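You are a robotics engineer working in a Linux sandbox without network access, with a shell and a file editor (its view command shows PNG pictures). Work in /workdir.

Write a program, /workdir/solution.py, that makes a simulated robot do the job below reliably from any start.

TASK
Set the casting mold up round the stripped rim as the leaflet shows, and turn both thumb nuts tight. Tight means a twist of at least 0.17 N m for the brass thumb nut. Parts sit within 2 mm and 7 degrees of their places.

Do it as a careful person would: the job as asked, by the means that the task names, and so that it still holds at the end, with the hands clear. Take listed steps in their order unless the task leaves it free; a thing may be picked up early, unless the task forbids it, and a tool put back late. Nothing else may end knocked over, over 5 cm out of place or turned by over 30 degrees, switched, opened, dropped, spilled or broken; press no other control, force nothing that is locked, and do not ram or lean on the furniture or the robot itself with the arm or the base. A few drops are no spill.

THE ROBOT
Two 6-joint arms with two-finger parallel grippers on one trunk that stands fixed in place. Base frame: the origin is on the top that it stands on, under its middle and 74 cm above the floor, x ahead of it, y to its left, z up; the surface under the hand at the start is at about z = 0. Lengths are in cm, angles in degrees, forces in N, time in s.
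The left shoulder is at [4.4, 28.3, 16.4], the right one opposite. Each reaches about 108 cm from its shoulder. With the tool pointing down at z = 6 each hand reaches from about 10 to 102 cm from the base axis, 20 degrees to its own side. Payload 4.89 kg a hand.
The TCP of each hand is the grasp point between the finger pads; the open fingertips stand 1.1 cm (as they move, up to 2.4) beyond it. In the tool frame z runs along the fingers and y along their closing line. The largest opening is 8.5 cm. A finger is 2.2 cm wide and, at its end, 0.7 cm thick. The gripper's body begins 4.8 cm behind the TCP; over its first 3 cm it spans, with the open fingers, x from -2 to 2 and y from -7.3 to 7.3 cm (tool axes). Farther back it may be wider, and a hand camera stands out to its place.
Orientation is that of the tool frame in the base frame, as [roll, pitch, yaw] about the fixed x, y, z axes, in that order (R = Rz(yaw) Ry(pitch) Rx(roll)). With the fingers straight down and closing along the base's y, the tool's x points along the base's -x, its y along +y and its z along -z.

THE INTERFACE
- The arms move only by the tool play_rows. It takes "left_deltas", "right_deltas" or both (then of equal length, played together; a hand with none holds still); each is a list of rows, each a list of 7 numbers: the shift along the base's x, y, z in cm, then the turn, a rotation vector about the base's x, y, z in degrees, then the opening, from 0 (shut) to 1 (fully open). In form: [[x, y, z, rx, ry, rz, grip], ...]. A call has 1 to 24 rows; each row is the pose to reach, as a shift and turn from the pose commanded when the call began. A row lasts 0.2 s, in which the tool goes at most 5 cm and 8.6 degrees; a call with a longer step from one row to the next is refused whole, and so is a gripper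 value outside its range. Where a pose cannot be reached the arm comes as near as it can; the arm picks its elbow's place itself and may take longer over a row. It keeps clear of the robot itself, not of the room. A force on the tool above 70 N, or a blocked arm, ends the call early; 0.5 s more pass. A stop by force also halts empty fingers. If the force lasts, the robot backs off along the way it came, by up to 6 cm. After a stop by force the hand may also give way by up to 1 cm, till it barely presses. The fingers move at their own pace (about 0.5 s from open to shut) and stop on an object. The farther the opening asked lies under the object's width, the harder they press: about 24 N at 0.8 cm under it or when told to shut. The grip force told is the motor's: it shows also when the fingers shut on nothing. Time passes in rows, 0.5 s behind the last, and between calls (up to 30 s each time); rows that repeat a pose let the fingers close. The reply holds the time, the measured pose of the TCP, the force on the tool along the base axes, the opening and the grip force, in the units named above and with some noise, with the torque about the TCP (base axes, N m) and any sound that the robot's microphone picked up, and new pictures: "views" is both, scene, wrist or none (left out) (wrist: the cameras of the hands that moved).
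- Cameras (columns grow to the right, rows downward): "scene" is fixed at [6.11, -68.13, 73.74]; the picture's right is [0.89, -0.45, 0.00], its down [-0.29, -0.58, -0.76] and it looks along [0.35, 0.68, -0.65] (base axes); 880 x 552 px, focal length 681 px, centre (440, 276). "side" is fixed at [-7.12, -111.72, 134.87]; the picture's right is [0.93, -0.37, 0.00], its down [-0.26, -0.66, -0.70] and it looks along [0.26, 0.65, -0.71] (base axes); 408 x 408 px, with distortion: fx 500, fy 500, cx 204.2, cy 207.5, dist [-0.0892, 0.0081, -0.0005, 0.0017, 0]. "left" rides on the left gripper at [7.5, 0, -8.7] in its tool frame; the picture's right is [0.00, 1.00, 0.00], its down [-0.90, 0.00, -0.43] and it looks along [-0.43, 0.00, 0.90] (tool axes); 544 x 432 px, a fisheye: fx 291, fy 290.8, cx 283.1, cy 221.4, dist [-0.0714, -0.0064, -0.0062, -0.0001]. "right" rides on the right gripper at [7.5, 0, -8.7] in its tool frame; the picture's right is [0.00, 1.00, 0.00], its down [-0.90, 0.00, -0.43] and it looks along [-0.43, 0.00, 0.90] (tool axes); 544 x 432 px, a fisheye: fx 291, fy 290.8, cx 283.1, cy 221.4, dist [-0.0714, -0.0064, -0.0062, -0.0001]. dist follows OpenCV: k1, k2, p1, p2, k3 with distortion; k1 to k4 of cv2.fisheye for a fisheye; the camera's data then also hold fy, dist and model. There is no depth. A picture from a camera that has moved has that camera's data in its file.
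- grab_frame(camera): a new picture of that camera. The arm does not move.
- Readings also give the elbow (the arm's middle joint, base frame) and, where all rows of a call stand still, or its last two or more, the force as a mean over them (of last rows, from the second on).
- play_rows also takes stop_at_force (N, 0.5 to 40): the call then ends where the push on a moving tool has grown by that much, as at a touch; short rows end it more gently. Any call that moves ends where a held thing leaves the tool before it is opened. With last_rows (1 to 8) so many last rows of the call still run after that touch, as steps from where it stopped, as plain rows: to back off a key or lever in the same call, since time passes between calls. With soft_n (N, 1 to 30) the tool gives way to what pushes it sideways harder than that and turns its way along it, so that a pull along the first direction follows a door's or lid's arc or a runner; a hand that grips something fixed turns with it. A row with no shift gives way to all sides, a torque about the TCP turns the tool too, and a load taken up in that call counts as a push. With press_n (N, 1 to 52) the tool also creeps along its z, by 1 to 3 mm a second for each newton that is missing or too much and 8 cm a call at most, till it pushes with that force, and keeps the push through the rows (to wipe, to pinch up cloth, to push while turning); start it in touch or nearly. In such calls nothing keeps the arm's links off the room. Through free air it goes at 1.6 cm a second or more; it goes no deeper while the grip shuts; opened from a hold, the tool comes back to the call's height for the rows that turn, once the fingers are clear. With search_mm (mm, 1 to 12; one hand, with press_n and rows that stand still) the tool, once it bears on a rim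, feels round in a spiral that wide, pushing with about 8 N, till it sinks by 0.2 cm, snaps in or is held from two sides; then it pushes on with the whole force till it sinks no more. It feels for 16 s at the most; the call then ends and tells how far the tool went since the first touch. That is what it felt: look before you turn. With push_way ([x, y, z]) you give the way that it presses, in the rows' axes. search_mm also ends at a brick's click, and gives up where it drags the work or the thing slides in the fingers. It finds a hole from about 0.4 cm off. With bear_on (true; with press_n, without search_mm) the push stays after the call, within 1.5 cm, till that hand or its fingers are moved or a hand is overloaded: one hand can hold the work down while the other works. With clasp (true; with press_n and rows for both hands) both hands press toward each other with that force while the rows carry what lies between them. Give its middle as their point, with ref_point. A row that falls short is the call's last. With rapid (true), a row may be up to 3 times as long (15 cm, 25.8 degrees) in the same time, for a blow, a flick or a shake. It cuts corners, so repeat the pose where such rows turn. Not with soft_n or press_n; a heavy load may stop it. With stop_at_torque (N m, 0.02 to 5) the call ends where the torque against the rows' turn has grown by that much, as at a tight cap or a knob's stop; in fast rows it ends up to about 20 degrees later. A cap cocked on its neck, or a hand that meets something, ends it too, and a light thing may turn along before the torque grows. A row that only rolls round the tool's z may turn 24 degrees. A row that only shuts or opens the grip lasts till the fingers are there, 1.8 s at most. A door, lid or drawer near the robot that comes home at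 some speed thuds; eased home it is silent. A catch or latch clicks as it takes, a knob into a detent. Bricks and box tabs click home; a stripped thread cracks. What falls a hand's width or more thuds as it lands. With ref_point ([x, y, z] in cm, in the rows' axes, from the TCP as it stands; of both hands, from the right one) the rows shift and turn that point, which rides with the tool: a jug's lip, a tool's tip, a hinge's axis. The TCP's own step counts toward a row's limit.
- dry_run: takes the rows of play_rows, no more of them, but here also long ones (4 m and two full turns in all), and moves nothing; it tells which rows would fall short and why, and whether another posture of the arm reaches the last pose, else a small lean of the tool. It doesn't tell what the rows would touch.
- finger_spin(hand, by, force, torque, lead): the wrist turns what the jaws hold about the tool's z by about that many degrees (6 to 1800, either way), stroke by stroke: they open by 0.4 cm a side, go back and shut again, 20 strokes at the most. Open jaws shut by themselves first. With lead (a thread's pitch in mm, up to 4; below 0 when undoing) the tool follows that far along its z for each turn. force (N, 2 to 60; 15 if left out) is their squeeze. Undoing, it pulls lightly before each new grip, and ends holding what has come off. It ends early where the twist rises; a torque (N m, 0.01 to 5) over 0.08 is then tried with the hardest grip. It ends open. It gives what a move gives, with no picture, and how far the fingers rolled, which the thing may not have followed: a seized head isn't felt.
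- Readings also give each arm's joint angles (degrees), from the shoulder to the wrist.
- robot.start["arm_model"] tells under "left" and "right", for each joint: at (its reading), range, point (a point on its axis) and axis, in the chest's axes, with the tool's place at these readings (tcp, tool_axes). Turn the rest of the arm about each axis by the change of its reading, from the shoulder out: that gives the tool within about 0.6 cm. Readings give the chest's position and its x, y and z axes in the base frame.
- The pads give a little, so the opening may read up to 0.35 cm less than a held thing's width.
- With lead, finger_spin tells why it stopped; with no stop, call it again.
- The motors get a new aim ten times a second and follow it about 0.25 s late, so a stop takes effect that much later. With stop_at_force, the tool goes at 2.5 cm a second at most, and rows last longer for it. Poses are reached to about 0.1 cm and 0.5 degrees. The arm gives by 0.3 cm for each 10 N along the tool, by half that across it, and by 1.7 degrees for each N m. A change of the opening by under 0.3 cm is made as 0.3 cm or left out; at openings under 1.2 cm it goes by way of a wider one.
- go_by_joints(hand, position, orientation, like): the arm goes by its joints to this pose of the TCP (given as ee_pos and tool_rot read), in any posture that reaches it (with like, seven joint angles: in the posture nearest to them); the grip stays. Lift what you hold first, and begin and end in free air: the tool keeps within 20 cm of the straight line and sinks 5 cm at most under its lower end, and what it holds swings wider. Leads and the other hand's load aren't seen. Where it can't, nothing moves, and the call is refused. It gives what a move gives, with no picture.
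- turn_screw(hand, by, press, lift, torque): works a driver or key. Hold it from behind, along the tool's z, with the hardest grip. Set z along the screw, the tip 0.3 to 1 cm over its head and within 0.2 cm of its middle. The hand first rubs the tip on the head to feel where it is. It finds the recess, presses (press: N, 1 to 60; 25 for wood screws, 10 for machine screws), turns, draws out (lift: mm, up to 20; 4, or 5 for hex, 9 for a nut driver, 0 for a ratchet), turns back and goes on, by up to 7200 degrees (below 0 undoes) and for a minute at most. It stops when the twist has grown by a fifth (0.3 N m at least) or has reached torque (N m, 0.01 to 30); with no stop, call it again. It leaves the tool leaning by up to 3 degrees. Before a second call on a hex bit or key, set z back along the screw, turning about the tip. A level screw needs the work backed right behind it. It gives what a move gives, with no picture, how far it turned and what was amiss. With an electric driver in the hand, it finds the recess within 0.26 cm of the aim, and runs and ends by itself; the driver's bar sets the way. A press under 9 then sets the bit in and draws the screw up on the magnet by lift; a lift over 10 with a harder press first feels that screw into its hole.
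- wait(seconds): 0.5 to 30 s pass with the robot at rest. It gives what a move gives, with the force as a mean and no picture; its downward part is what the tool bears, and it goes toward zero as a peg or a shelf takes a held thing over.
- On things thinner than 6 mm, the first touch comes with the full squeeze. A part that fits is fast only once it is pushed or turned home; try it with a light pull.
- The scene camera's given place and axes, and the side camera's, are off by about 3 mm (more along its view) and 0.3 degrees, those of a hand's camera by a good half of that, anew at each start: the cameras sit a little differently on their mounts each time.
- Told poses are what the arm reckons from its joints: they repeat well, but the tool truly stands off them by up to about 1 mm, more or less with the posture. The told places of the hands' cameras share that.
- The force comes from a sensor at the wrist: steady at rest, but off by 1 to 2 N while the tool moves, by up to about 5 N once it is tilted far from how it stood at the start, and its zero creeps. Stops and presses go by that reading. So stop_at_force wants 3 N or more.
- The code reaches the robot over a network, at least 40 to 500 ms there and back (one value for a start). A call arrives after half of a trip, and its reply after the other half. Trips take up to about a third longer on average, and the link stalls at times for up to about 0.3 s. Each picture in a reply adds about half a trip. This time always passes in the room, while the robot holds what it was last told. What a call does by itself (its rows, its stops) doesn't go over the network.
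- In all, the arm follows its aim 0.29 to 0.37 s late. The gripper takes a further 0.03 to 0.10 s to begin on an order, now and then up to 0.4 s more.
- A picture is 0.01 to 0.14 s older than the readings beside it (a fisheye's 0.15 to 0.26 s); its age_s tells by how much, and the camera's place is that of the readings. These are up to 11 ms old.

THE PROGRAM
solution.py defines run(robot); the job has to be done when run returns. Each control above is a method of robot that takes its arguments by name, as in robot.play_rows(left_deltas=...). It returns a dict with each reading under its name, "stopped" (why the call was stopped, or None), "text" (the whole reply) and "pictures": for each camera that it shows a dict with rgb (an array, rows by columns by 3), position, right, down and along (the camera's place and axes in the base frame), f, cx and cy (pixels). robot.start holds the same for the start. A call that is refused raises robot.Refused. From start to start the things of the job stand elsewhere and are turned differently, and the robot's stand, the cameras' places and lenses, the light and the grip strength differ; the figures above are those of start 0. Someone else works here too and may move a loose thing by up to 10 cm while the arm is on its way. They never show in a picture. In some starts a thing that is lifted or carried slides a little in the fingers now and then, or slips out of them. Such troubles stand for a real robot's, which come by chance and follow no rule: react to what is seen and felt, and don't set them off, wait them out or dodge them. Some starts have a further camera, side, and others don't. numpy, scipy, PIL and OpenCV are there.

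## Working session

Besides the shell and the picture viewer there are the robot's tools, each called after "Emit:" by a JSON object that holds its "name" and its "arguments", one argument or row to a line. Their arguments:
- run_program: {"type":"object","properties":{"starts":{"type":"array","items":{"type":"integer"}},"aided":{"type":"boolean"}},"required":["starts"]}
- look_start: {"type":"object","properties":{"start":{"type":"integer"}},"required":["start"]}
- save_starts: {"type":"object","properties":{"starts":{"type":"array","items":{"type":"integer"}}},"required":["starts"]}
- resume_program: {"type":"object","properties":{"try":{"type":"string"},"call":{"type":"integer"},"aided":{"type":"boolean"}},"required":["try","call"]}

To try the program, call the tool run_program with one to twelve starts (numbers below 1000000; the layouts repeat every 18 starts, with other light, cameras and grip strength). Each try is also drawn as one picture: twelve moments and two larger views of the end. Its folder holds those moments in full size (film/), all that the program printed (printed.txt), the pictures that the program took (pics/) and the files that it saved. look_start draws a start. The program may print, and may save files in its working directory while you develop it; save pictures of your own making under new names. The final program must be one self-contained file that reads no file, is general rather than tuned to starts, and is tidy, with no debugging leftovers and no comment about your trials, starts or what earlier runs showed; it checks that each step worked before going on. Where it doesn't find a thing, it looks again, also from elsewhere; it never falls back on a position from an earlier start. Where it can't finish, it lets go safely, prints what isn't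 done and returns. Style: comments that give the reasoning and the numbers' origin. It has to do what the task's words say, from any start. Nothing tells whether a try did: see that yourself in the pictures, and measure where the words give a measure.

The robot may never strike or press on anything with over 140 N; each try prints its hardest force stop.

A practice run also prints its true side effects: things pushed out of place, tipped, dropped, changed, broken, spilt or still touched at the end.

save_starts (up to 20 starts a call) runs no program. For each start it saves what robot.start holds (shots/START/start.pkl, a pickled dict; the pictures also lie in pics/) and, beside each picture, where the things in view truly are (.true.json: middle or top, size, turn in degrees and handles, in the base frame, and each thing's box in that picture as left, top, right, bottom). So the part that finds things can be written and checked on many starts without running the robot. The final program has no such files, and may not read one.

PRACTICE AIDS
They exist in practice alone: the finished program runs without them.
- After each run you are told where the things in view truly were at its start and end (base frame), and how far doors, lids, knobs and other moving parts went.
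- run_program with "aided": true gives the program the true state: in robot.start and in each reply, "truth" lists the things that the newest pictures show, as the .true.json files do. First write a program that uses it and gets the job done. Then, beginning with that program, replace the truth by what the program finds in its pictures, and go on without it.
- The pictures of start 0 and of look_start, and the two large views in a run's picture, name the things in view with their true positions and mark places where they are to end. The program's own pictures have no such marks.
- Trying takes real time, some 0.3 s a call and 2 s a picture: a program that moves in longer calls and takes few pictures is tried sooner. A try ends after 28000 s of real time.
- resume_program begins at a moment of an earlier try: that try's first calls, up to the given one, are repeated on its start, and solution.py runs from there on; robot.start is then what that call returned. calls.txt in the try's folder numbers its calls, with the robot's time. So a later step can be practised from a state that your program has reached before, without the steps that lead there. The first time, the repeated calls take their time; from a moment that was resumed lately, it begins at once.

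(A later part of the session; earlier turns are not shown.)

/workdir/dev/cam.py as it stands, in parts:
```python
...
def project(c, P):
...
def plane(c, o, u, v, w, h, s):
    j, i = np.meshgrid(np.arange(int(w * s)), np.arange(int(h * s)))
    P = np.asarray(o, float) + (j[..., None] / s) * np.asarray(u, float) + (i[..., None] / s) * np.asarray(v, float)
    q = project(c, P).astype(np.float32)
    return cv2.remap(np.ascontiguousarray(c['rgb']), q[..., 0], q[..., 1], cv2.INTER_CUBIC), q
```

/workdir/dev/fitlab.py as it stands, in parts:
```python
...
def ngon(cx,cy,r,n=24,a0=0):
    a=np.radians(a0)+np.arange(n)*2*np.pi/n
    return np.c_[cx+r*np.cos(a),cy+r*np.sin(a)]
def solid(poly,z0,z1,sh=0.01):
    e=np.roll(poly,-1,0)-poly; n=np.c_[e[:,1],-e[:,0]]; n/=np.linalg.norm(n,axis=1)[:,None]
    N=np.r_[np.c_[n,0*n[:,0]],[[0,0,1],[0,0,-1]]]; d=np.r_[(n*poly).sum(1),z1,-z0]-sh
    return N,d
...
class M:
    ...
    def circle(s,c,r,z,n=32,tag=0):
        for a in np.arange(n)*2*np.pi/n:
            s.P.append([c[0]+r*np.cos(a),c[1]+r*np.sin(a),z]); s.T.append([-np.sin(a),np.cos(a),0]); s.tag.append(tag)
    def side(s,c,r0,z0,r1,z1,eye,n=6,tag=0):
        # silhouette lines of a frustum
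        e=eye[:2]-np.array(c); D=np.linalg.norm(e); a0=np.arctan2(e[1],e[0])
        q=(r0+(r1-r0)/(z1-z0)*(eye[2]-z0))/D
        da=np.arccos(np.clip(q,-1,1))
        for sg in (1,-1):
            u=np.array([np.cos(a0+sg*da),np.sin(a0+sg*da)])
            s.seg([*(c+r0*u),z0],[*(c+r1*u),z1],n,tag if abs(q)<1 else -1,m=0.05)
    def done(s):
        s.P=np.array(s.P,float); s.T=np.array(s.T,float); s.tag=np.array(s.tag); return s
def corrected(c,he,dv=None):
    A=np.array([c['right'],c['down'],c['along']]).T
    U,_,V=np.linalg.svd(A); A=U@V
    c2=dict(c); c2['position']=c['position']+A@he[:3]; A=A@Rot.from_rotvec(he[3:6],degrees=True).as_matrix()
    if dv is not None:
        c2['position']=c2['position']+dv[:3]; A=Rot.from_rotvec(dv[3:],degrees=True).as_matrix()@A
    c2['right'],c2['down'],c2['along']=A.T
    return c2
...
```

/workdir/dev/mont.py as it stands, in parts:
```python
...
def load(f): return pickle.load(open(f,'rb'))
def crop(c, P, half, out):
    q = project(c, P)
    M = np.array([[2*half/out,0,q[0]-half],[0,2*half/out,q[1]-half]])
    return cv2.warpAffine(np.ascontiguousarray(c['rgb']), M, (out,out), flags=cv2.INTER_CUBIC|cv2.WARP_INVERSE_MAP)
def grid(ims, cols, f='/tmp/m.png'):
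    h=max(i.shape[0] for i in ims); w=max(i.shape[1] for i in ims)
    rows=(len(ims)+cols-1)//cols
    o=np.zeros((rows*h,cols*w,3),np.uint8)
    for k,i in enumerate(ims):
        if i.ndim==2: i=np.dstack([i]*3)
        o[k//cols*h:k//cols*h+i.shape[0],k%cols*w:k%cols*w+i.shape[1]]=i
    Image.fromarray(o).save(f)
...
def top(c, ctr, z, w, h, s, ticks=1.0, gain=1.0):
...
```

Emit:
{"name": "run_program", "arguments": {
  "starts": [0,1,2,3,4,5,6,7,8,9,10,11],
  "aided": true
}}

```text
start 0: the program ran to its end; ended at 8 s after 4 calls; force stops 0; side effects: none; picture: runs/006_start0/film.png
truly, at the start (base frame, cm): green pattern plate middle [44.3, 14.5, 1.5], turned -90.0 degrees; stripped master rim middle [21.8, -15.7, 1.5], turned -12.0 degrees; red pouring cone middle [16.3, 14.7, 1.6], turned 160.0 degrees; yellow register dome middle [26.2, -14.3, 1.4], turned -117.0 degrees; yellow register dome middle [16.6, -9.9, 0.8], turned 77.0 degrees; long mold wall middle [32.0, 22.5, 3.2], turned -90.0 degrees; short mold wall middle [25.2, 22.5, 3.2], turned -90.0 degrees; long mold wall middle [35.4, 22.5, 3.2], turned -90.0 degrees; short mold wall middle [28.6, 22.5, 3.2], turned -90.0 degrees; black clamp frame middle [42.8, -27.0, 1.0], turned -90.0 degrees; brass thumb nut middle [24.8, -26.2, 1.3], turned 124.0 degrees; brass thumb nut middle [34.9, -28.2, 1.3], turned -136.0 degrees; casting mold leaflet middle [60.9, -4.0, 13.9], turned -90.0 degrees; slotted wall stand middle [30.3, 22.5, 1.3], turned -90.0 degrees; shipping label middle [25.5, -48.0, 7.5], turned -90.0 degrees; mold base middle [38.3, -4.0, 4.4], turned -90.0 degrees
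truly, at the end (base frame, cm): green pattern plate middle [44.3, 14.5, 1.5], turned -90.0 degrees; stripped master rim middle [21.8, -15.7, 1.5], turned -12.0 degrees; red pouring cone middle [16.3, 14.7, 1.6], turned 160.0 degrees; yellow register dome middle [26.2, -14.3, 1.4], turned -117.0 degrees; yellow register dome middle [16.6, -9.9, 0.8], turned 77.0 degrees; long mold wall middle [32.0, 22.5, 3.2], turned -90.0 degrees; short mold wall middle [25.2, 22.5, 3.2], turned -90.0 degrees; long mold wall middle [35.4, 22.5, 3.2], turned -90.0 degrees; short mold wall middle [28.6, 22.5, 3.2], turned -90.0 degrees; black clamp frame middle [42.8, -27.0, 1.0], turned -90.0 degrees; brass thumb nut middle [24.8, -26.2, 1.3], turned 124.0 degrees; brass thumb nut middle [34.9, -28.2, 1.3], turned -136.0 degrees; mold base middle [38.3, -4.0, 4.4], turned -90.0 degrees; shipping label middle [25.5, -48.0, 7.5], turned -90.0 degrees; blue project board middle [44.8, -4.0, 0.3], turned -90.0 degrees; label feeder middle [28.1, -48.0, 3.8], turned -90.0 degrees

start 1: the program ran to its end; ended at 9 s after 4 calls; force stops 0; side effects: none; picture: runs/006_start1/film.png
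truly, at the start (base frame, cm): green pattern plate middle [44.6, 23.7, 1.5], turned -20.0 degrees; stripped master rim middle [19.4, 13.4, 1.5], turned -151.0 degrees; red pouring cone middle [11.7, -0.8, 1.6], turned 49.0 degrees; yellow register dome middle [16.2, -2.3, 0.8], turned 102.0 degrees; yellow register dome middle [21.6, -6.2, 1.4], turned -152.0 degrees; long mold wall middle [32.0, 22.5, 3.2], turned -90.0 degrees; short mold wall middle [25.2, 22.5, 3.2], turned -90.0 degrees; long mold wall middle [35.4, 22.5, 3.2], turned -90.0 degrees; short mold wall middle [28.6, 22.5, 3.2], turned -90.0 degrees; black clamp frame middle [38.4, -22.6, 1.0], turned -106.0 degrees; brass thumb nut middle [29.2, -12.4, 1.3], turned 124.0 degrees; brass thumb nut middle [25.4, -29.6, 1.3], turned -66.0 degrees; casting mold leaflet middle [60.9, -4.0, 13.9], turned -90.0 degrees; blue project board middle [44.8, -4.0, 0.3], turned -90.0 degrees; mold base middle [38.3, -4.0, 4.4], turned -90.0 degrees; slotted wall stand middle [30.3, 22.5, 1.3], turned -90.0 degrees
truly, at the end (base frame, cm): green pattern plate middle [44.6, 23.7, 1.5], turned -20.0 degrees; stripped master rim middle [19.4, 13.4, 1.5], turned -151.0 degrees; red pouring cone middle [11.7, -0.8, 1.6], turned 49.0 degrees; yellow register dome middle [16.2, -2.3, 0.8], turned 102.0 degrees; yellow register dome middle [21.6, -6.2, 1.4], turned -152.0 degrees; long mold wall middle [32.0, 22.5, 3.2], turned -90.0 degrees; short mold wall middle [25.2, 22.5, 3.2], turned -90.0 degrees; long mold wall middle [35.4, 22.5, 3.2], turned -90.0 degrees; short mold wall middle [28.6, 22.5, 3.2], turned -90.0 degrees; black clamp frame middle [38.4, -22.6, 1.0], turned -106.0 degrees; brass thumb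 nut middle [29.2, -12.4, 1.3], turned 124.0 degrees; brass thumb nut middle [25.4, -29.6, 1.3], turned -66.0 degrees; mold base middle [38.3, -4.0, 4.4], turned -90.0 degrees; shipping label middle [25.5, -48.0, 7.5], turned -90.0 degrees; blue project board middle [44.8, -4.0, 0.3], turned -90.0 degrees; label feeder middle [28.1, -48.0, 3.8], turned -90.0 degrees

start 2: the program ran to its end; ended at 8 s after 4 calls; force stops 0; side effects: none; picture: runs/006_start2/film.png
truly, at the start (base frame, cm): green pattern plate middle [43.1, 19.4, 1.5], turned -84.0 degrees; stripped master rim middle [30.0, 9.9, 1.5], turned -77.0 degrees; red pouring cone middle [40.7, 9.7, 2.2], turned -165.0 degrees; yellow register dome middle [15.1, 1.1, 0.8], turned -9.0 degrees; yellow register dome middle [25.7, -30.3, 1.4], turned -177.0 degrees; long mold wall middle [32.0, 22.5, 3.2], turned -90.0 degrees; short mold wall middle [25.2, 22.5, 3.2], turned -90.0 degrees; long mold wall middle [35.4, 22.5, 3.2], turned -90.0 degrees; short mold wall middle [28.6, 22.5, 3.2], turned -90.0 degrees; black clamp frame middle [42.8, -27.0, 1.0], turned -90.0 degrees; brass thumb nut middle [27.9, -5.3, 1.3], turned -165.0 degrees; brass thumb nut middle [20.4, -14.1, 1.3], turned -17.0 degrees; casting mold leaflet middle [60.9, -4.0, 13.9], turned -90.0 degrees; slotted wall stand middle [30.3, 22.5, 1.3], turned -90.0 degrees; blue project board middle [44.8, -4.0, 0.3], turned -90.0 degrees; mold base middle [38.3, -4.0, 4.4], turned -90.0 degrees
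truly, at the end (base frame, cm): green pattern plate middle [43.1, 19.4, 1.5], turned -84.0 degrees; stripped master rim middle [30.0, 9.9, 1.5], turned -77.0 degrees; red pouring cone middle [40.7, 9.7, 2.2], turned -165.0 degrees; yellow register dome middle [15.1, 1.1, 0.8], turned -9.0 degrees; yellow register dome middle [25.7, -30.3, 1.4], turned -177.0 degrees; long mold wall middle [32.0, 22.5, 3.2], turned -90.0 degrees; short mold wall middle [25.2, 22.5, 3.2], turned -90.0 degrees; long mold wall middle [35.4, 22.5, 3.2], turned -90.0 degrees; short mold wall middle [28.6, 22.5, 3.2], turned -90.0 degrees; black clamp frame middle [42.8, -27.0, 1.0], turned -90.0 degrees; brass thumb nut middle [27.9, -5.3, 1.3], turned -165.0 degrees; brass thumb nut middle [20.4, -14.1, 1.3], turned -17.0 degrees; mold base middle [38.3, -4.0, 4.4], turned -90.0 degrees; shipping label middle [25.5, -48.0, 7.5], turned -90.0 degrees; blue project board middle [44.8, -4.0, 0.3], turned -90.0 degrees; label feeder middle [28.1, -48.0, 3.8], turned -90.0 degrees

start 3: the program ran to its end; ended at 8 s after 4 calls; force stops 0; side effects: none; picture: runs/006_start3/film.png
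truly, at the start (base frame, cm): green pattern plate middle [44.3, 9.5, 1.5], turned -90.0 degrees; stripped master rim middle [16.9, 17.9, 1.3], turned -137.0 degrees; red pouring cone middle [27.2, -8.4, 2.2], turned -134.0 degrees; yellow register dome middle [35.5, 7.5, 1.4], turned 52.0 degrees; yellow register dome middle [16.0, 0.3, 0.8], turned -99.0 degrees; long mold wall middle [32.0, 17.5, 3.2], turned -90.0 degrees; short mold wall middle [25.2, 17.5, 3.2], turned -90.0 degrees; long mold wall middle [35.4, 17.5, 3.2], turned -90.0 degrees; short mold wall middle [28.6, 17.5, 3.2], turned -90.0 degrees; black clamp frame middle [33.0, -34.6, 1.0], turned -61.0 degrees; brass thumb nut middle [20.6, -9.0, 1.3], turned -157.0 degrees; brass thumb nut middle [27.1, -22.9, 1.3], turned -3.0 degrees; casting mold leaflet middle [60.9, -9.0, 13.9], turned -90.0 degrees; slotted wall stand middle [30.3, 17.5, 1.3], turned -90.0 degrees; blue project board middle [44.8, -9.0, 0.3], turned -90.0 degrees; mold base middle [38.3, -9.0, 4.4], turned -90.0 degrees
truly, at the end (base frame, cm): green pattern plate middle [44.3, 9.5, 1.5], turned -90.0 degrees; stripped master rim middle [16.9, 17.9, 1.3], turned -137.0 degrees; red pouring cone middle [27.2, -8.4, 2.2], turned -134.0 degrees; yellow register dome middle [35.5, 7.5, 1.4], turned 52.0 degrees; yellow register dome middle [16.0, 0.3, 0.8], turned -99.0 degrees; long mold wall middle [32.0, 17.5, 3.2], turned -90.0 degrees; short mold wall middle [25.2, 17.5, 3.2], turned -90.0 degrees; long mold wall middle [35.4, 17.5, 3.2], turned -90.0 degrees; short mold wall middle [28.6, 17.5, 3.2], turned -90.0 degrees; black clamp frame middle [33.0, -34.6, 1.0], turned -61.0 degrees; brass thumb nut middle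 [20.6, -9.0, 1.3], turned -157.0 degrees; brass thumb nut middle [27.1, -22.9, 1.3], turned -3.0 degrees; mold base middle [38.3, -9.0, 4.4], turned -90.0 degrees; blue project board middle [44.8, -9.0, 0.3], turned -90.0 degrees; shipping label middle [25.5, -53.0, 7.5], turned -90.0 degrees; slotted wall stand middle [30.3, 17.5, 1.3], turned -90.0 degrees

start 4: the program ran to its end; ended at 9 s after 4 calls; force stops 0; side effects: none; picture: runs/006_start4/film.png
truly, at the start (base frame, cm): green pattern plate middle [43.6, 27.8, 1.5], turned 125.0 degrees; stripped master rim middle [28.6, 11.4, 1.5], turned -56.0 degrees; red pouring cone middle [18.4, -8.1, 2.2], turned 48.0 degrees; yellow register dome middle [23.7, 13.3, 1.4], turned -23.0 degrees; yellow register dome middle [11.7, 5.7, 0.8], turned -146.0 degrees; long mold wall middle [32.0, 22.5, 3.2], turned -90.0 degrees; short mold wall middle [25.2, 22.5, 3.2], turned -90.0 degrees; long mold wall middle [35.4, 22.5, 3.2], turned -90.0 degrees; short mold wall middle [28.6, 22.5, 3.2], turned -90.0 degrees; black clamp frame middle [42.8, -27.0, 1.0], turned -90.0 degrees; brass thumb nut middle [34.4, 8.5, 1.3], turned -41.0 degrees; brass thumb nut middle [38.5, -16.0, 1.3], turned 162.0 degrees; casting mold leaflet middle [60.9, -4.0, 13.9], turned -90.0 degrees; mold base middle [38.3, -4.0, 4.4], turned -90.0 degrees; blue project board middle [44.8, -4.0, 0.3], turned -90.0 degrees; teal club t-shirt middle [30.5, 49.1, 4.1], its own corners (two of the hem, then the upper outer ends) [[16.9, 53.5, 0.2], [30.5, 50.9, 0.1], [21.9, 41.4, 0.3], [23.5, 57.0, 0.1]], the middle of its top edge [44.4, 48.2, 0.9], 13% lying open
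truly, at the end (base frame, cm): green pattern plate middle [43.6, 27.8, 1.5], turned 125.0 degrees; stripped master rim middle [28.6, 11.4, 1.5], turned -56.0 degrees; red pouring cone middle [18.4, -8.1, 2.2], turned 48.0 degrees; yellow register dome middle [23.7, 13.3, 1.4], turned -23.0 degrees; yellow register dome middle [11.7, 5.7, 0.8], turned -146.0 degrees; long mold wall middle [32.0, 22.5, 3.2], turned -90.0 degrees; short mold wall middle [25.2, 22.5, 3.2], turned -90.0 degrees; long mold wall middle [35.4, 22.5, 3.2], turned -90.0 degrees; short mold wall middle [28.6, 22.5, 3.2], turned -90.0 degrees; black clamp frame middle [42.8, -27.0, 1.0], turned -90.0 degrees; brass thumb nut middle [34.4, 8.5, 1.3], turned -41.0 degrees; brass thumb nut middle [38.5, -16.0, 1.3], turned 162.0 degrees; mold base middle [38.3, -4.0, 4.4], turned -90.0 degrees; shipping label middle [25.5, -48.0, 7.5], turned -90.0 degrees; blue project board middle [44.8, -4.0, 0.3], turned -90.0 degrees; label feeder middle [28.1, -48.0, 3.8], turned -90.0 degrees

start 5: the program ran to its end; ended at 9 s after 4 calls; force stops 0; side effects: none; picture: runs/006_start5/film.png
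truly, at the start (base frame, cm): green pattern plate middle [43.0, 20.9, 1.5], turned -178.0 degrees; stripped master rim middle [29.7, -5.6, 1.5], turned 177.0 degrees; red pouring cone middle [16.1, 22.1, 1.0], turned -77.0 degrees; yellow register dome middle [14.5, 1.1, 0.7], turned 22.0 degrees; yellow register dome middle [24.6, -21.7, 1.4], turned 65.0 degrees; long mold wall middle [32.0, 22.5, 3.2], turned -90.0 degrees; short mold wall middle [25.2, 22.5, 3.2], turned -90.0 degrees; long mold wall middle [35.4, 22.5, 3.2], turned -90.0 degrees; short mold wall middle [28.6, 22.5, 3.2], turned -90.0 degrees; black clamp frame middle [38.7, -27.9, 1.0], turned 87.0 degrees; brass thumb nut middle [17.9, -7.2, 1.3], turned -10.0 degrees; brass thumb nut middle [29.7, -21.6, 1.3], turned -151.0 degrees; casting mold leaflet middle [60.9, -4.0, 13.9], turned -90.0 degrees; blue project board middle [44.8, -4.0, 0.3], turned -90.0 degrees; mold base middle [38.3, -4.0, 4.4], turned -90.0 degrees; slotted wall stand middle [30.3, 22.5, 1.3], turned -90.0 degrees
truly, at the end (base frame, cm): green pattern plate middle [43.0, 20.9, 1.5], turned -178.0 degrees; stripped master rim middle [29.7, -5.6, 1.5], turned 177.0 degrees; red pouring cone middle [16.1, 22.1, 1.0], turned -77.0 degrees; yellow register dome middle [14.5, 1.1, 0.7], turned 22.0 degrees; yellow register dome middle [24.6, -21.7, 1.4], turned 65.0 degrees; long mold wall middle [32.0, 22.5, 3.2], turned -90.0 degrees; short mold wall middle [25.2, 22.5, 3.2], turned -90.0 degrees; long mold wall middle [35.4, 22.5, 3.2], turned -90.0 degrees; short mold wall middle [28.6, 22.5, 3.2], turned -90.0 degrees; black clamp frame middle [38.7, -27.9, 1.0], turned 87.0 degrees; brass thumb nut middle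 [17.9, -7.2, 1.3], turned -10.0 degrees; brass thumb nut middle [29.7, -21.6, 1.3], turned -151.0 degrees; mold base middle [38.3, -4.0, 4.4], turned -90.0 degrees; shipping label middle [25.5, -48.0, 7.5], turned -90.0 degrees; blue project board middle [44.8, -4.0, 0.3], turned -90.0 degrees; label feeder middle [28.1, -48.0, 3.8], turned -90.0 degrees

start 6: the program ran to its end; ended at 8 s after 4 calls; force stops 0; side effects: none; picture: runs/006_start6/film.png
truly, at the start (base frame, cm): green pattern plate middle [44.4, 25.4, 1.5], turned 118.0 degrees; stripped master rim middle [41.6, -18.8, 1.5], turned -22.0 degrees; red pouring cone middle [35.6, -26.4, 2.2], turned -62.0 degrees; yellow register dome middle [31.1, 6.2, 1.4], turned 36.0 degrees; yellow register dome middle [36.2, -19.2, 1.4], turned -70.0 degrees; long mold wall middle [32.0, 22.5, 3.2], turned -90.0 degrees; short mold wall middle [25.2, 22.5, 3.2], turned -90.0 degrees; long mold wall middle [35.4, 22.5, 3.2], turned -90.0 degrees; short mold wall middle [28.6, 22.5, 3.2], turned -90.0 degrees; black clamp frame middle [19.4, -27.5, 1.0], turned -87.0 degrees; brass thumb nut middle [42.9, -27.8, 1.3], turned 28.0 degrees; brass thumb nut middle [18.6, -15.0, 1.3], turned 127.0 degrees; casting mold leaflet middle [60.9, -4.0, 13.9], turned -90.0 degrees; blue project board middle [44.8, -4.0, 0.3], turned -90.0 degrees; mold base middle [38.3, -4.0, 4.4], turned -90.0 degrees; slotted wall stand middle [30.3, 22.5, 1.3], turned -90.0 degrees
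truly, at the end (base frame, cm): green pattern plate middle [44.4, 25.4, 1.5], turned 118.0 degrees; stripped master rim middle [41.6, -18.8, 1.5], turned -22.0 degrees; red pouring cone middle [35.6, -26.4, 2.2], turned -62.0 degrees; yellow register dome middle [31.1, 6.2, 1.4], turned 36.0 degrees; yellow register dome middle [36.2, -19.2, 1.4], turned -70.0 degrees; long mold wall middle [32.0, 22.5, 3.2], turned -90.0 degrees; short mold wall middle [25.2, 22.5, 3.2], turned -90.0 degrees; long mold wall middle [35.4, 22.5, 3.2], turned -90.0 degrees; short mold wall middle [28.6, 22.5, 3.2], turned -90.0 degrees; black clamp frame middle [19.4, -27.5, 1.0], turned -87.0 degrees; brass thumb nut middle [42.9, -27.8, 1.3], turned 28.0 degrees; brass thumb nut middle [18.6, -15.0, 1.3], turned 127.0 degrees; mold base middle [38.3, -4.0, 4.4], turned -90.0 degrees; shipping label middle [25.5, -48.0, 7.5], turned -90.0 degrees; blue project board middle [44.8, -4.0, 0.3], turned -90.0 degrees; label feeder middle [28.1, -48.0, 3.8], turned -90.0 degrees

start 7: the program ran to its end; ended at 8 s after 4 calls; force stops 0; side effects: none; picture: runs/006_start7/film.png
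truly, at the start (base frame, cm): green pattern plate middle [44.3, 14.5, 1.5], turned -90.0 degrees; stripped master rim middle [18.7, 10.6, 1.5], turned 7.0 degrees; red pouring cone middle [18.5, -16.3, 2.2], turned 22.0 degrees; yellow register dome middle [16.1, 5.9, 0.8], turned 77.0 degrees; yellow register dome middle [22.7, -17.9, 1.4], turned 57.0 degrees; long mold wall middle [32.0, 22.5, 3.2], turned -90.0 degrees; short mold wall middle [25.2, 22.5, 3.2], turned -90.0 degrees; long mold wall middle [35.4, 22.5, 3.2], turned -90.0 degrees; short mold wall middle [28.6, 22.5, 3.2], turned -90.0 degrees; black clamp frame middle [40.8, -27.8, 1.0], turned 178.0 degrees; brass thumb nut middle [19.5, -11.5, 1.3], turned 101.0 degrees; brass thumb nut middle [19.4, -6.3, 1.3], turned -85.0 degrees; casting mold leaflet middle [60.9, -4.0, 13.9], turned -90.0 degrees; blue project board middle [44.8, -4.0, 0.3], turned -90.0 degrees; mold base middle [38.3, -4.0, 4.4], turned -90.0 degrees; slotted wall stand middle [30.3, 22.5, 1.3], turned -90.0 degrees
truly, at the end (base frame, cm): green pattern plate middle [44.3, 14.5, 1.5], turned -90.0 degrees; stripped master rim middle [18.7, 10.6, 1.5], turned 7.0 degrees; red pouring cone middle [18.5, -16.3, 2.2], turned 22.0 degrees; yellow register dome middle [16.1, 5.9, 0.8], turned 77.0 degrees; yellow register dome middle [22.7, -17.9, 1.4], turned 57.0 degrees; long mold wall middle [32.0, 22.5, 3.2], turned -90.0 degrees; short mold wall middle [25.2, 22.5, 3.2], turned -90.0 degrees; long mold wall middle [35.4, 22.5, 3.2], turned -90.0 degrees; short mold wall middle [28.6, 22.5, 3.2], turned -90.0 degrees; black clamp frame middle [40.8, -27.8, 1.0], turned 178.0 degrees; brass thumb nut middle [19.5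, -11.5, 1.3], turned 101.0 degrees; brass thumb nut middle [19.4, -6.3, 1.3], turned -85.0 degrees; mold base middle [38.3, -4.0, 4.4], turned -90.0 degrees; shipping label middle [25.5, -48.0, 7.5], turned -90.0 degrees; blue project board middle [44.8, -4.0, 0.3], turned -90.0 degrees; label feeder middle [28.1, -48.0, 3.8], turned -90.0 degrees

start 8: the program ran to its end; ended at 8 s after 4 calls; force stops 0; side effects: none; picture: runs/006_start8/film.png
truly, at the start (base frame, cm): green pattern plate middle [41.8, 25.2, 1.5], turned -94.0 degrees; stripped master rim middle [20.0, 17.4, 1.5], turned 66.0 degrees; red pouring cone middle [28.7, -24.9, 2.2], turned 82.0 degrees; yellow register dome middle [31.9, 7.2, 1.4], turned 80.0 degrees; yellow register dome middle [20.3, 3.6, 1.4], turned -89.0 degrees; long mold wall middle [32.0, 22.5, 3.2], turned -90.0 degrees; short mold wall middle [25.2, 22.5, 3.2], turned -90.0 degrees; long mold wall middle [35.4, 22.5, 3.2], turned -90.0 degrees; short mold wall middle [28.6, 22.5, 3.2], turned -90.0 degrees; black clamp frame middle [40.4, -30.6, 1.0], turned 171.0 degrees; brass thumb nut middle [33.3, -15.2, 1.3], turned -180.0 degrees; brass thumb nut middle [21.2, -7.4, 1.3], turned 123.0 degrees; casting mold leaflet middle [60.9, -4.0, 13.9], turned -90.0 degrees; mold base middle [38.3, -4.0, 4.4], turned -90.0 degrees; blue project board middle [44.8, -4.0, 0.3], turned -90.0 degrees; teal club t-shirt middle [30.5, 49.1, 4.1], its own corners (two of the hem, then the upper outer ends) [[16.9, 53.5, 0.2], [30.5, 50.9, 0.1], [21.9, 41.4, 0.3], [23.5, 57.0, 0.1]], the middle of its top edge [44.4, 48.2, 0.9], 13% lying open
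truly, at the end (base frame, cm): green pattern plate middle [41.8, 25.2, 1.5], turned -94.0 degrees; stripped master rim middle [20.0, 17.4, 1.5], turned 66.0 degrees; red pouring cone middle [28.7, -24.9, 2.2], turned 82.0 degrees; yellow register dome middle [31.9, 7.2, 1.4], turned 80.0 degrees; yellow register dome middle [20.3, 3.6, 1.4], turned -89.0 degrees; long mold wall middle [32.0, 22.5, 3.2], turned -90.0 degrees; short mold wall middle [25.2, 22.5, 3.2], turned -90.0 degrees; long mold wall middle [35.4, 22.5, 3.2], turned -90.0 degrees; short mold wall middle [28.6, 22.5, 3.2], turned -90.0 degrees; black clamp frame middle [40.4, -30.6, 1.0], turned 171.0 degrees; brass thumb nut middle [33.3, -15.2, 1.3], turned -180.0 degrees; brass thumb nut middle [21.2, -7.4, 1.3], turned 123.0 degrees; mold base middle [38.3, -4.0, 4.4], turned -90.0 degrees; shipping label middle [25.5, -48.0, 7.5], turned -90.0 degrees; blue project board middle [44.8, -4.0, 0.3], turned -90.0 degrees; label feeder middle [28.1, -48.0, 3.8], turned -90.0 degrees

start 9: the program ran to its end; ended at 10 s after 4 calls; force stops 0; side effects: none; picture: runs/006_start9/film.png
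truly, at the start (base frame, cm): green pattern plate middle [43.0, 11.7, 1.5], turned -117.0 degrees; stripped master rim middle [13.3, 8.2, 0.9], turned -158.0 degrees; red pouring cone middle [20.6, -26.9, 2.2], turned -60.0 degrees; yellow register dome middle [19.3, -19.3, 1.4], turned -46.0 degrees; yellow register dome middle [13.8, 0.5, 0.8], turned 128.0 degrees; long mold wall middle [32.0, 17.5, 3.2], turned -90.0 degrees; short mold wall middle [25.2, 17.5, 3.2], turned -90.0 degrees; long mold wall middle [35.4, 17.5, 3.2], turned -90.0 degrees; short mold wall middle [28.6, 17.5, 3.2], turned -90.0 degrees; black clamp frame middle [42.8, -32.0, 1.0], turned -90.0 degrees; brass thumb nut middle [26.5, -33.1, 1.3], turned 19.0 degrees; brass thumb nut middle [26.4, -3.9, 1.3], turned 64.0 degrees; casting mold leaflet middle [60.9, -9.0, 13.9], turned -90.0 degrees; slotted wall stand middle [30.3, 17.5, 1.3], turned -90.0 degrees; label feeder middle [28.1, -53.0, 3.8], turned -90.0 degrees; shipping label middle [25.5, -53.0, 7.5], turned -90.0 degrees
truly, at the end (base frame, cm): green pattern plate middle [43.0, 11.7, 1.5], turned -117.0 degrees; stripped master rim middle [13.3, 8.2, 0.9], turned -158.0 degrees; red pouring cone middle [20.6, -26.9, 2.2], turned -60.0 degrees; yellow register dome middle [19.3, -19.3, 1.4], turned -46.0 degrees; yellow register dome middle [13.8, 0.5, 0.8], turned 128.0 degrees; long mold wall middle [32.0, 17.5, 3.2], turned -90.0 degrees; short mold wall middle [25.2, 17.5, 3.2], turned -90.0 degrees; long mold wall middle [35.4, 17.5, 3.2], turned -90.0 degrees; short mold wall middle [28.6, 17.5, 3.2], turned -90.0 degrees; black clamp frame middle [42.8, -32.0, 1.0], turned -90.0 degrees; brass thumb nut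 middle [26.5, -33.1, 1.3], turned 19.0 degrees; brass thumb nut middle [26.4, -3.9, 1.3], turned 64.0 degrees; mold base middle [38.3, -9.0, 4.4], turned -90.0 degrees; blue project board middle [44.8, -9.0, 0.3], turned -90.0 degrees; shipping label middle [25.5, -53.0, 7.5], turned -90.0 degrees; slotted wall stand middle [30.3, 17.5, 1.3], turned -90.0 degrees

start 10: the program ran to its end; ended at 8 s after 4 calls; force stops 0; side effects: none; picture: runs/006_start10/film.png
truly, at the start (base frame, cm): green pattern plate middle [46.7, 24.1, 1.5], turned 63.0 degrees; stripped master rim middle [29.6, 5.8, 1.5], turned -169.0 degrees; red pouring cone middle [20.6, 14.4, 2.2], turned -154.0 degrees; yellow register dome middle [24.1, 3.0, 1.4], turned -176.0 degrees; yellow register dome middle [28.4, -2.8, 1.4], turned -116.0 degrees; long mold wall middle [32.0, 22.5, 3.2], turned -90.0 degrees; short mold wall middle [25.2, 22.5, 3.2], turned -90.0 degrees; long mold wall middle [35.4, 22.5, 3.2], turned -90.0 degrees; short mold wall middle [28.6, 22.5, 3.2], turned -90.0 degrees; black clamp frame middle [40.4, -26.5, 1.0], turned 3.0 degrees; brass thumb nut middle [22.6, -12.2, 1.3], turned -161.0 degrees; brass thumb nut middle [22.7, -30.0, 1.3], turned -123.0 degrees; casting mold leaflet middle [60.9, -4.0, 13.9], turned -90.0 degrees; blue project board middle [44.8, -4.0, 0.3], turned -90.0 degrees; mold base middle [38.3, -4.0, 4.4], turned -90.0 degrees; slotted wall stand middle [30.3, 22.5, 1.3], turned -90.0 degrees
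truly, at the end (base frame, cm): green pattern plate middle [46.7, 24.1, 1.5], turned 63.0 degrees; stripped master rim middle [29.6, 5.8, 1.5], turned -169.0 degrees; red pouring cone middle [20.6, 14.4, 2.2], turned -154.0 degrees; yellow register dome middle [24.1, 3.0, 1.4], turned -176.0 degrees; yellow register dome middle [28.4, -2.8, 1.4], turned -116.0 degrees; long mold wall middle [32.0, 22.5, 3.2], turned -90.0 degrees; short mold wall middle [25.2, 22.5, 3.2], turned -90.0 degrees; long mold wall middle [35.4, 22.5, 3.2], turned -90.0 degrees; short mold wall middle [28.6, 22.5, 3.2], turned -90.0 degrees; black clamp frame middle [40.4, -26.5, 1.0], turned 3.0 degrees; brass thumb nut middle [22.6, -12.2, 1.3], turned -161.0 degrees; brass thumb nut middle [22.7, -30.0, 1.3], turned -123.0 degrees; mold base middle [38.3, -4.0, 4.4], turned -90.0 degrees; shipping label middle [25.5, -48.0, 7.5], turned -90.0 degrees; blue project board middle [44.8, -4.0, 0.3], turned -90.0 degrees; label feeder middle [28.1, -48.0, 3.8], turned -90.0 degrees

start 11: the program ran to its end; ended at 7 s after 4 calls; force stops 0; side effects: none; picture: runs/006_start11/film.png
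truly, at the start (base frame, cm): green pattern plate middle [44.4, 18.5, 1.5], turned 113.0 degrees; stripped master rim middle [19.4, 1.2, 1.5], turned -70.0 degrees; red pouring cone middle [29.9, 12.2, 2.2], turned 133.0 degrees; yellow register dome middle [29.7, 6.3, 1.4], turned -16.0 degrees; yellow register dome middle [11.8, 0.2, 0.8], turned 174.0 degrees; long mold wall middle [32.0, 22.5, 3.2], turned -90.0 degrees; short mold wall middle [25.2, 22.5, 3.2], turned -90.0 degrees; long mold wall middle [35.4, 22.5, 3.2], turned -90.0 degrees; short mold wall middle [28.6, 22.5, 3.2], turned -90.0 degrees; black clamp frame middle [42.8, -27.0, 1.0], turned -90.0 degrees; brass thumb nut middle [19.0, 7.6, 1.3], turned -165.0 degrees; brass thumb nut middle [30.7, -17.9, 1.3], turned -120.0 degrees; casting mold leaflet middle [60.9, -4.0, 13.9], turned -90.0 degrees; blue project board middle [44.8, -4.0, 0.3], turned -90.0 degrees; mold base middle [38.3, -4.0, 4.4], turned -90.0 degrees; slotted wall stand middle [30.3, 22.5, 1.3], turned -90.0 degrees
truly, at the end (base frame, cm): green pattern plate middle [44.4, 18.5, 1.5], turned 113.0 degrees; stripped master rim middle [19.4, 1.2, 1.5], turned -70.0 degrees; red pouring cone middle [29.9, 12.2, 2.2], turned 133.0 degrees; yellow register dome middle [29.7, 6.3, 1.4], turned -16.0 degrees; yellow register dome middle [11.8, 0.2, 0.8], turned 174.0 degrees; long mold wall middle [32.0, 22.5, 3.2], turned -90.0 degrees; short mold wall middle [25.2, 22.5, 3.2], turned -90.0 degrees; long mold wall middle [35.4, 22.5, 3.2], turned -90.0 degrees; short mold wall middle [28.6, 22.5, 3.2], turned -90.0 degrees; black clamp frame middle [42.8, -27.0, 1.0], turned -90.0 degrees; brass thumb nut middle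 [19.0, 7.6, 1.3], turned -165.0 degrees; brass thumb nut middle [30.7, -17.9, 1.3], turned -120.0 degrees; mold base middle [38.3, -4.0, 4.4], turned -90.0 degrees; shipping label middle [25.5, -48.0, 7.5], turned -90.0 degrees; blue project board middle [44.8, -4.0, 0.3], turned -90.0 degrees; label feeder middle [28.1, -48.0, 3.8], turned -90.0 degrees
```

```bash
cd /workdir
cd dev; python3 -c "
from mont import *
ims=[]
for s in (5,6,9):
    for n in ('s1_left','s1_right','s0_left'):
        ims.append(load('../runs/006_start%d/%s.pkl'%(s,n))['rgb'])
grid(ims,3)
"
```

```text
(no output)
```

View /tmp/m.png

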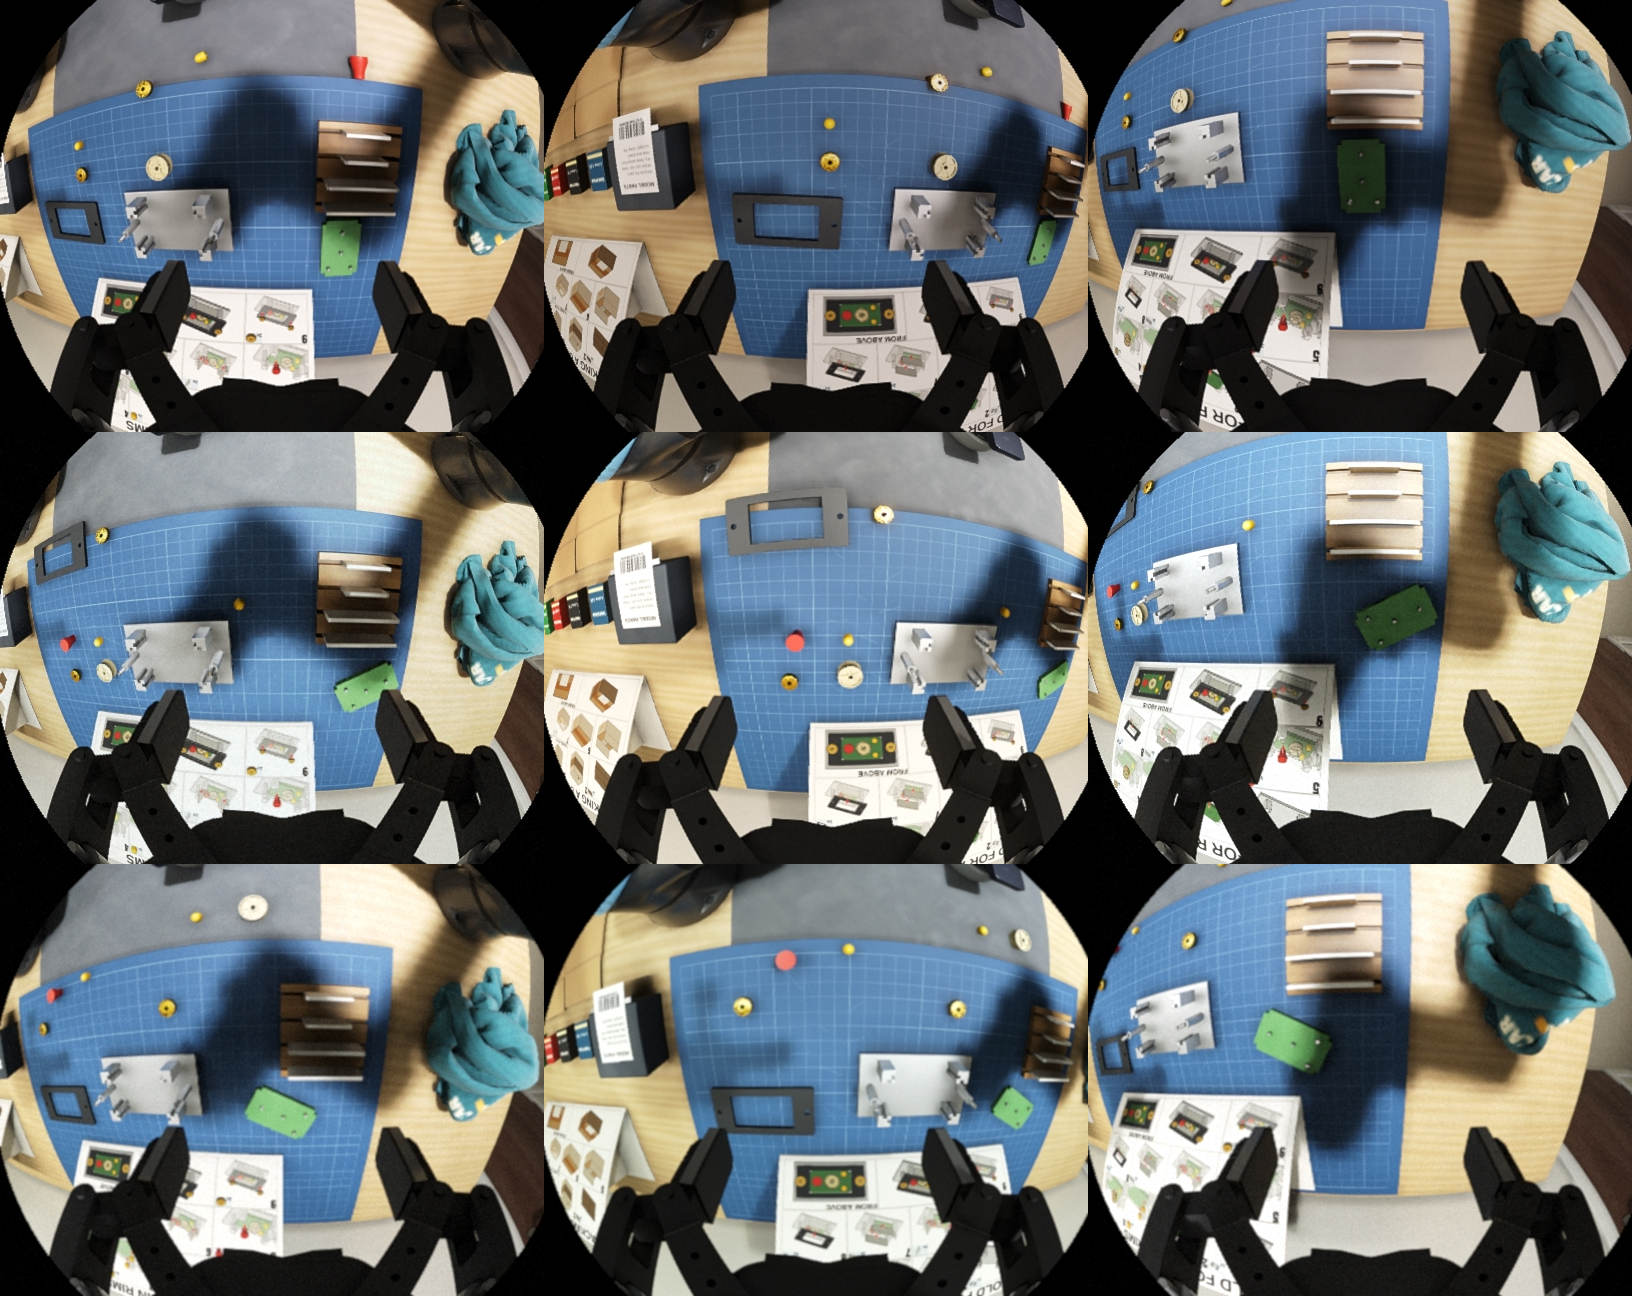

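```bash
cd /workdir/dev; python3 -c "
from fitlab import *
for s in (0,1,2,3):
  for h in ('left','right'):
    o=[]
    for n in ('s0','s1','s2'):
        c=load('../runs/006_start%d/%s_%s.pkl'%(s,n,h)); r=c['reading']
        R=Rot.from_euler('xyz',r[h+'_tool_rot'],degrees=True).as_matrix()
        A=R.T@np.array([c['right'],c['down'],c['along']]).T
        o.append(np.r_[R.T@(c['position']-r[h+'_ee_pos']),A[:,2],A[0,0]])
    print(s,h,np.mean(o,0).round(3),np.std(o,0)[:3].round(3),c['f'],c['fy'],c['cx'],c['cy'],c['dist'])
d='../runs/004_start0/'
heR=np.load('/tmp/he_right.npy'); heL=np.load('/tmp/he_left.npy')
L=lambda *ns:[load(d+n+'.pkl') for n in ns]
def cone(p,eye):
    m=M(); c=np.zeros(2); m.circle(c,p['R'],p['h'],40); m.circle(c,p['r'],0,24)
    m.side(c,p['r'],0,p['r'],p['z1']*0.5,eye); m.side(c,p['r']+0.5*(p['R']-p['r']),0.5*(p['z1']+p['z2']),p['R'],p['z2'],eye,10); m.side(c,p['R'],p['z2'],p['R'],p['h'],eye)
    m.S.append(solid(ngon(0,0,p['r']-0.01,32),0,p['h'])); m.S.append(solid(ngon(0,0,p['R']-0.01,32),p['z2'],p['h'])); return m.done()
cc=L('cone0','cone1','cone2')
print([project(c,[13.4,19.4,2]).round() for c in cc])
# side views
ims=[]
c=corrected(cc[2],heL); e=c['position']-[13.4,19.4,1.6]; print('elev',np.degrees(np.arcsin(e[2]/np.linalg.norm(e))))
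c=load('../runs/006_start5/s1_left.pkl'); ims.append(top(c,[16.1,22.1],1.0,5,5,70))
c=load('../runs/006_start5/s1_left.pkl'); ims.append(top(c,[14.5,1.1],0.7,5,5,70))
c=load(d+'nut2.pkl'); ims.append(np.clip(255*(crop(c,[34.9,-28.2,1.3],36,350)/255.)**0.4,0,255).astype(np.uint8))
c=load('../runs/003_start0/leaf11.pkl')
v=np.array([-13.4,0,-26.5]); v/=np.linalg.norm(v)
c=load('../runs/003_start0/leaf08.pkl'); im,_=plane(c,np.array([64.65,17-30.5,27.1])+22*v,[0,-1,0],v,6,6,58); ims.append(np.clip(255*(im/255.)**0.5*1.6,0,255).astype(np.uint8))
for s in (3,4,10,5):
    im=np.array(Image.open('../shots/%d/pics/000_scene.png'%s).convert('RGB')); import json; c=json.load(open('../shots/%d/pics/000_scene.json'%s)); c['rgb']=im
    for z in (0,5,10,15,20):
        cv2.circle(im,tuple(project(c,[0,0,z]).round().astype(int).tolist()),2,(255,0,255),-1)
    for x in (-5,5,10):
        cv2.circle(im,tuple(project(c,[x,0,0]).round().astype(int).tolist()),2,(255,255,0),-1)
    ims.append(crop(c,[0,0,6],110,350))
grid(ims,4)
"
```

```text
0 left [ 7.445e+00  3.500e-02 -8.760e+00 -4.300e-01 -0.000e+00  9.030e-01
 -2.000e-03] [0.022 0.016 0.012] 291.0 290.8 283.1 221.4 [-0.0714 -0.0064 -0.0062 -0.0001]
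0 right [ 7.529e+00  2.500e-02 -8.870e+00 -4.310e-01 -0.000e+00  9.030e-01
 -1.000e-03] [0.019 0.014 0.021] 291.0 290.8 283.1 221.4 [-0.0714 -0.0064 -0.0062 -0.0001]
1 left [ 7.473 -0.047 -8.757 -0.43  -0.     0.903  0.   ] [0.017 0.012 0.005] 291.0 290.8 283.1 221.4 [-0.0714 -0.0064 -0.0062 -0.0001]
1 right [ 7.480e+00  1.000e-03 -8.853e+00 -4.310e-01  1.000e-03  9.020e-01
  1.000e-03] [0.008 0.012 0.005] 291.0 290.8 283.1 221.4 [-0.0714 -0.0064 -0.0062 -0.0001]
2 left [ 7.517 -0.044 -8.738 -0.429  0.     0.903  0.   ] [0.02  0.009 0.018] 291.0 290.8 283.1 221.4 [-0.0714 -0.0064 -0.0062 -0.0001]
2 right [ 7.497e+00  1.300e-02 -8.843e+00 -4.290e-01 -1.000e-03  9.030e-01
  0.000e+00] [0.012 0.005 0.012] 291.0 290.8 283.1 221.4 [-0.0714 -0.0064 -0.0062 -0.0001]
3 left [ 7.487e+00 -3.700e-02 -8.737e+00 -4.310e-01 -0.000e+00  9.020e-01
 -2.000e-03] [0.009 0.009 0.009] 291.0 290.8 283.1 221.4 [-0.0714 -0.0064 -0.0062 -0.0001]
3 right [ 7.49e+00  1.00e-02 -8.83e+00 -4.31e-01 -0.00e+00  9.02e-01 -2.00e-03] [0.008 0.008 0.016] 291.0 290.8 283.1 221.4 [-0.0714 -0.0064 -0.0062 -0.0001]
[array([228., 134.]), array([219., 133.]), array([178., 196.])]
elev 38.535252976581404
```

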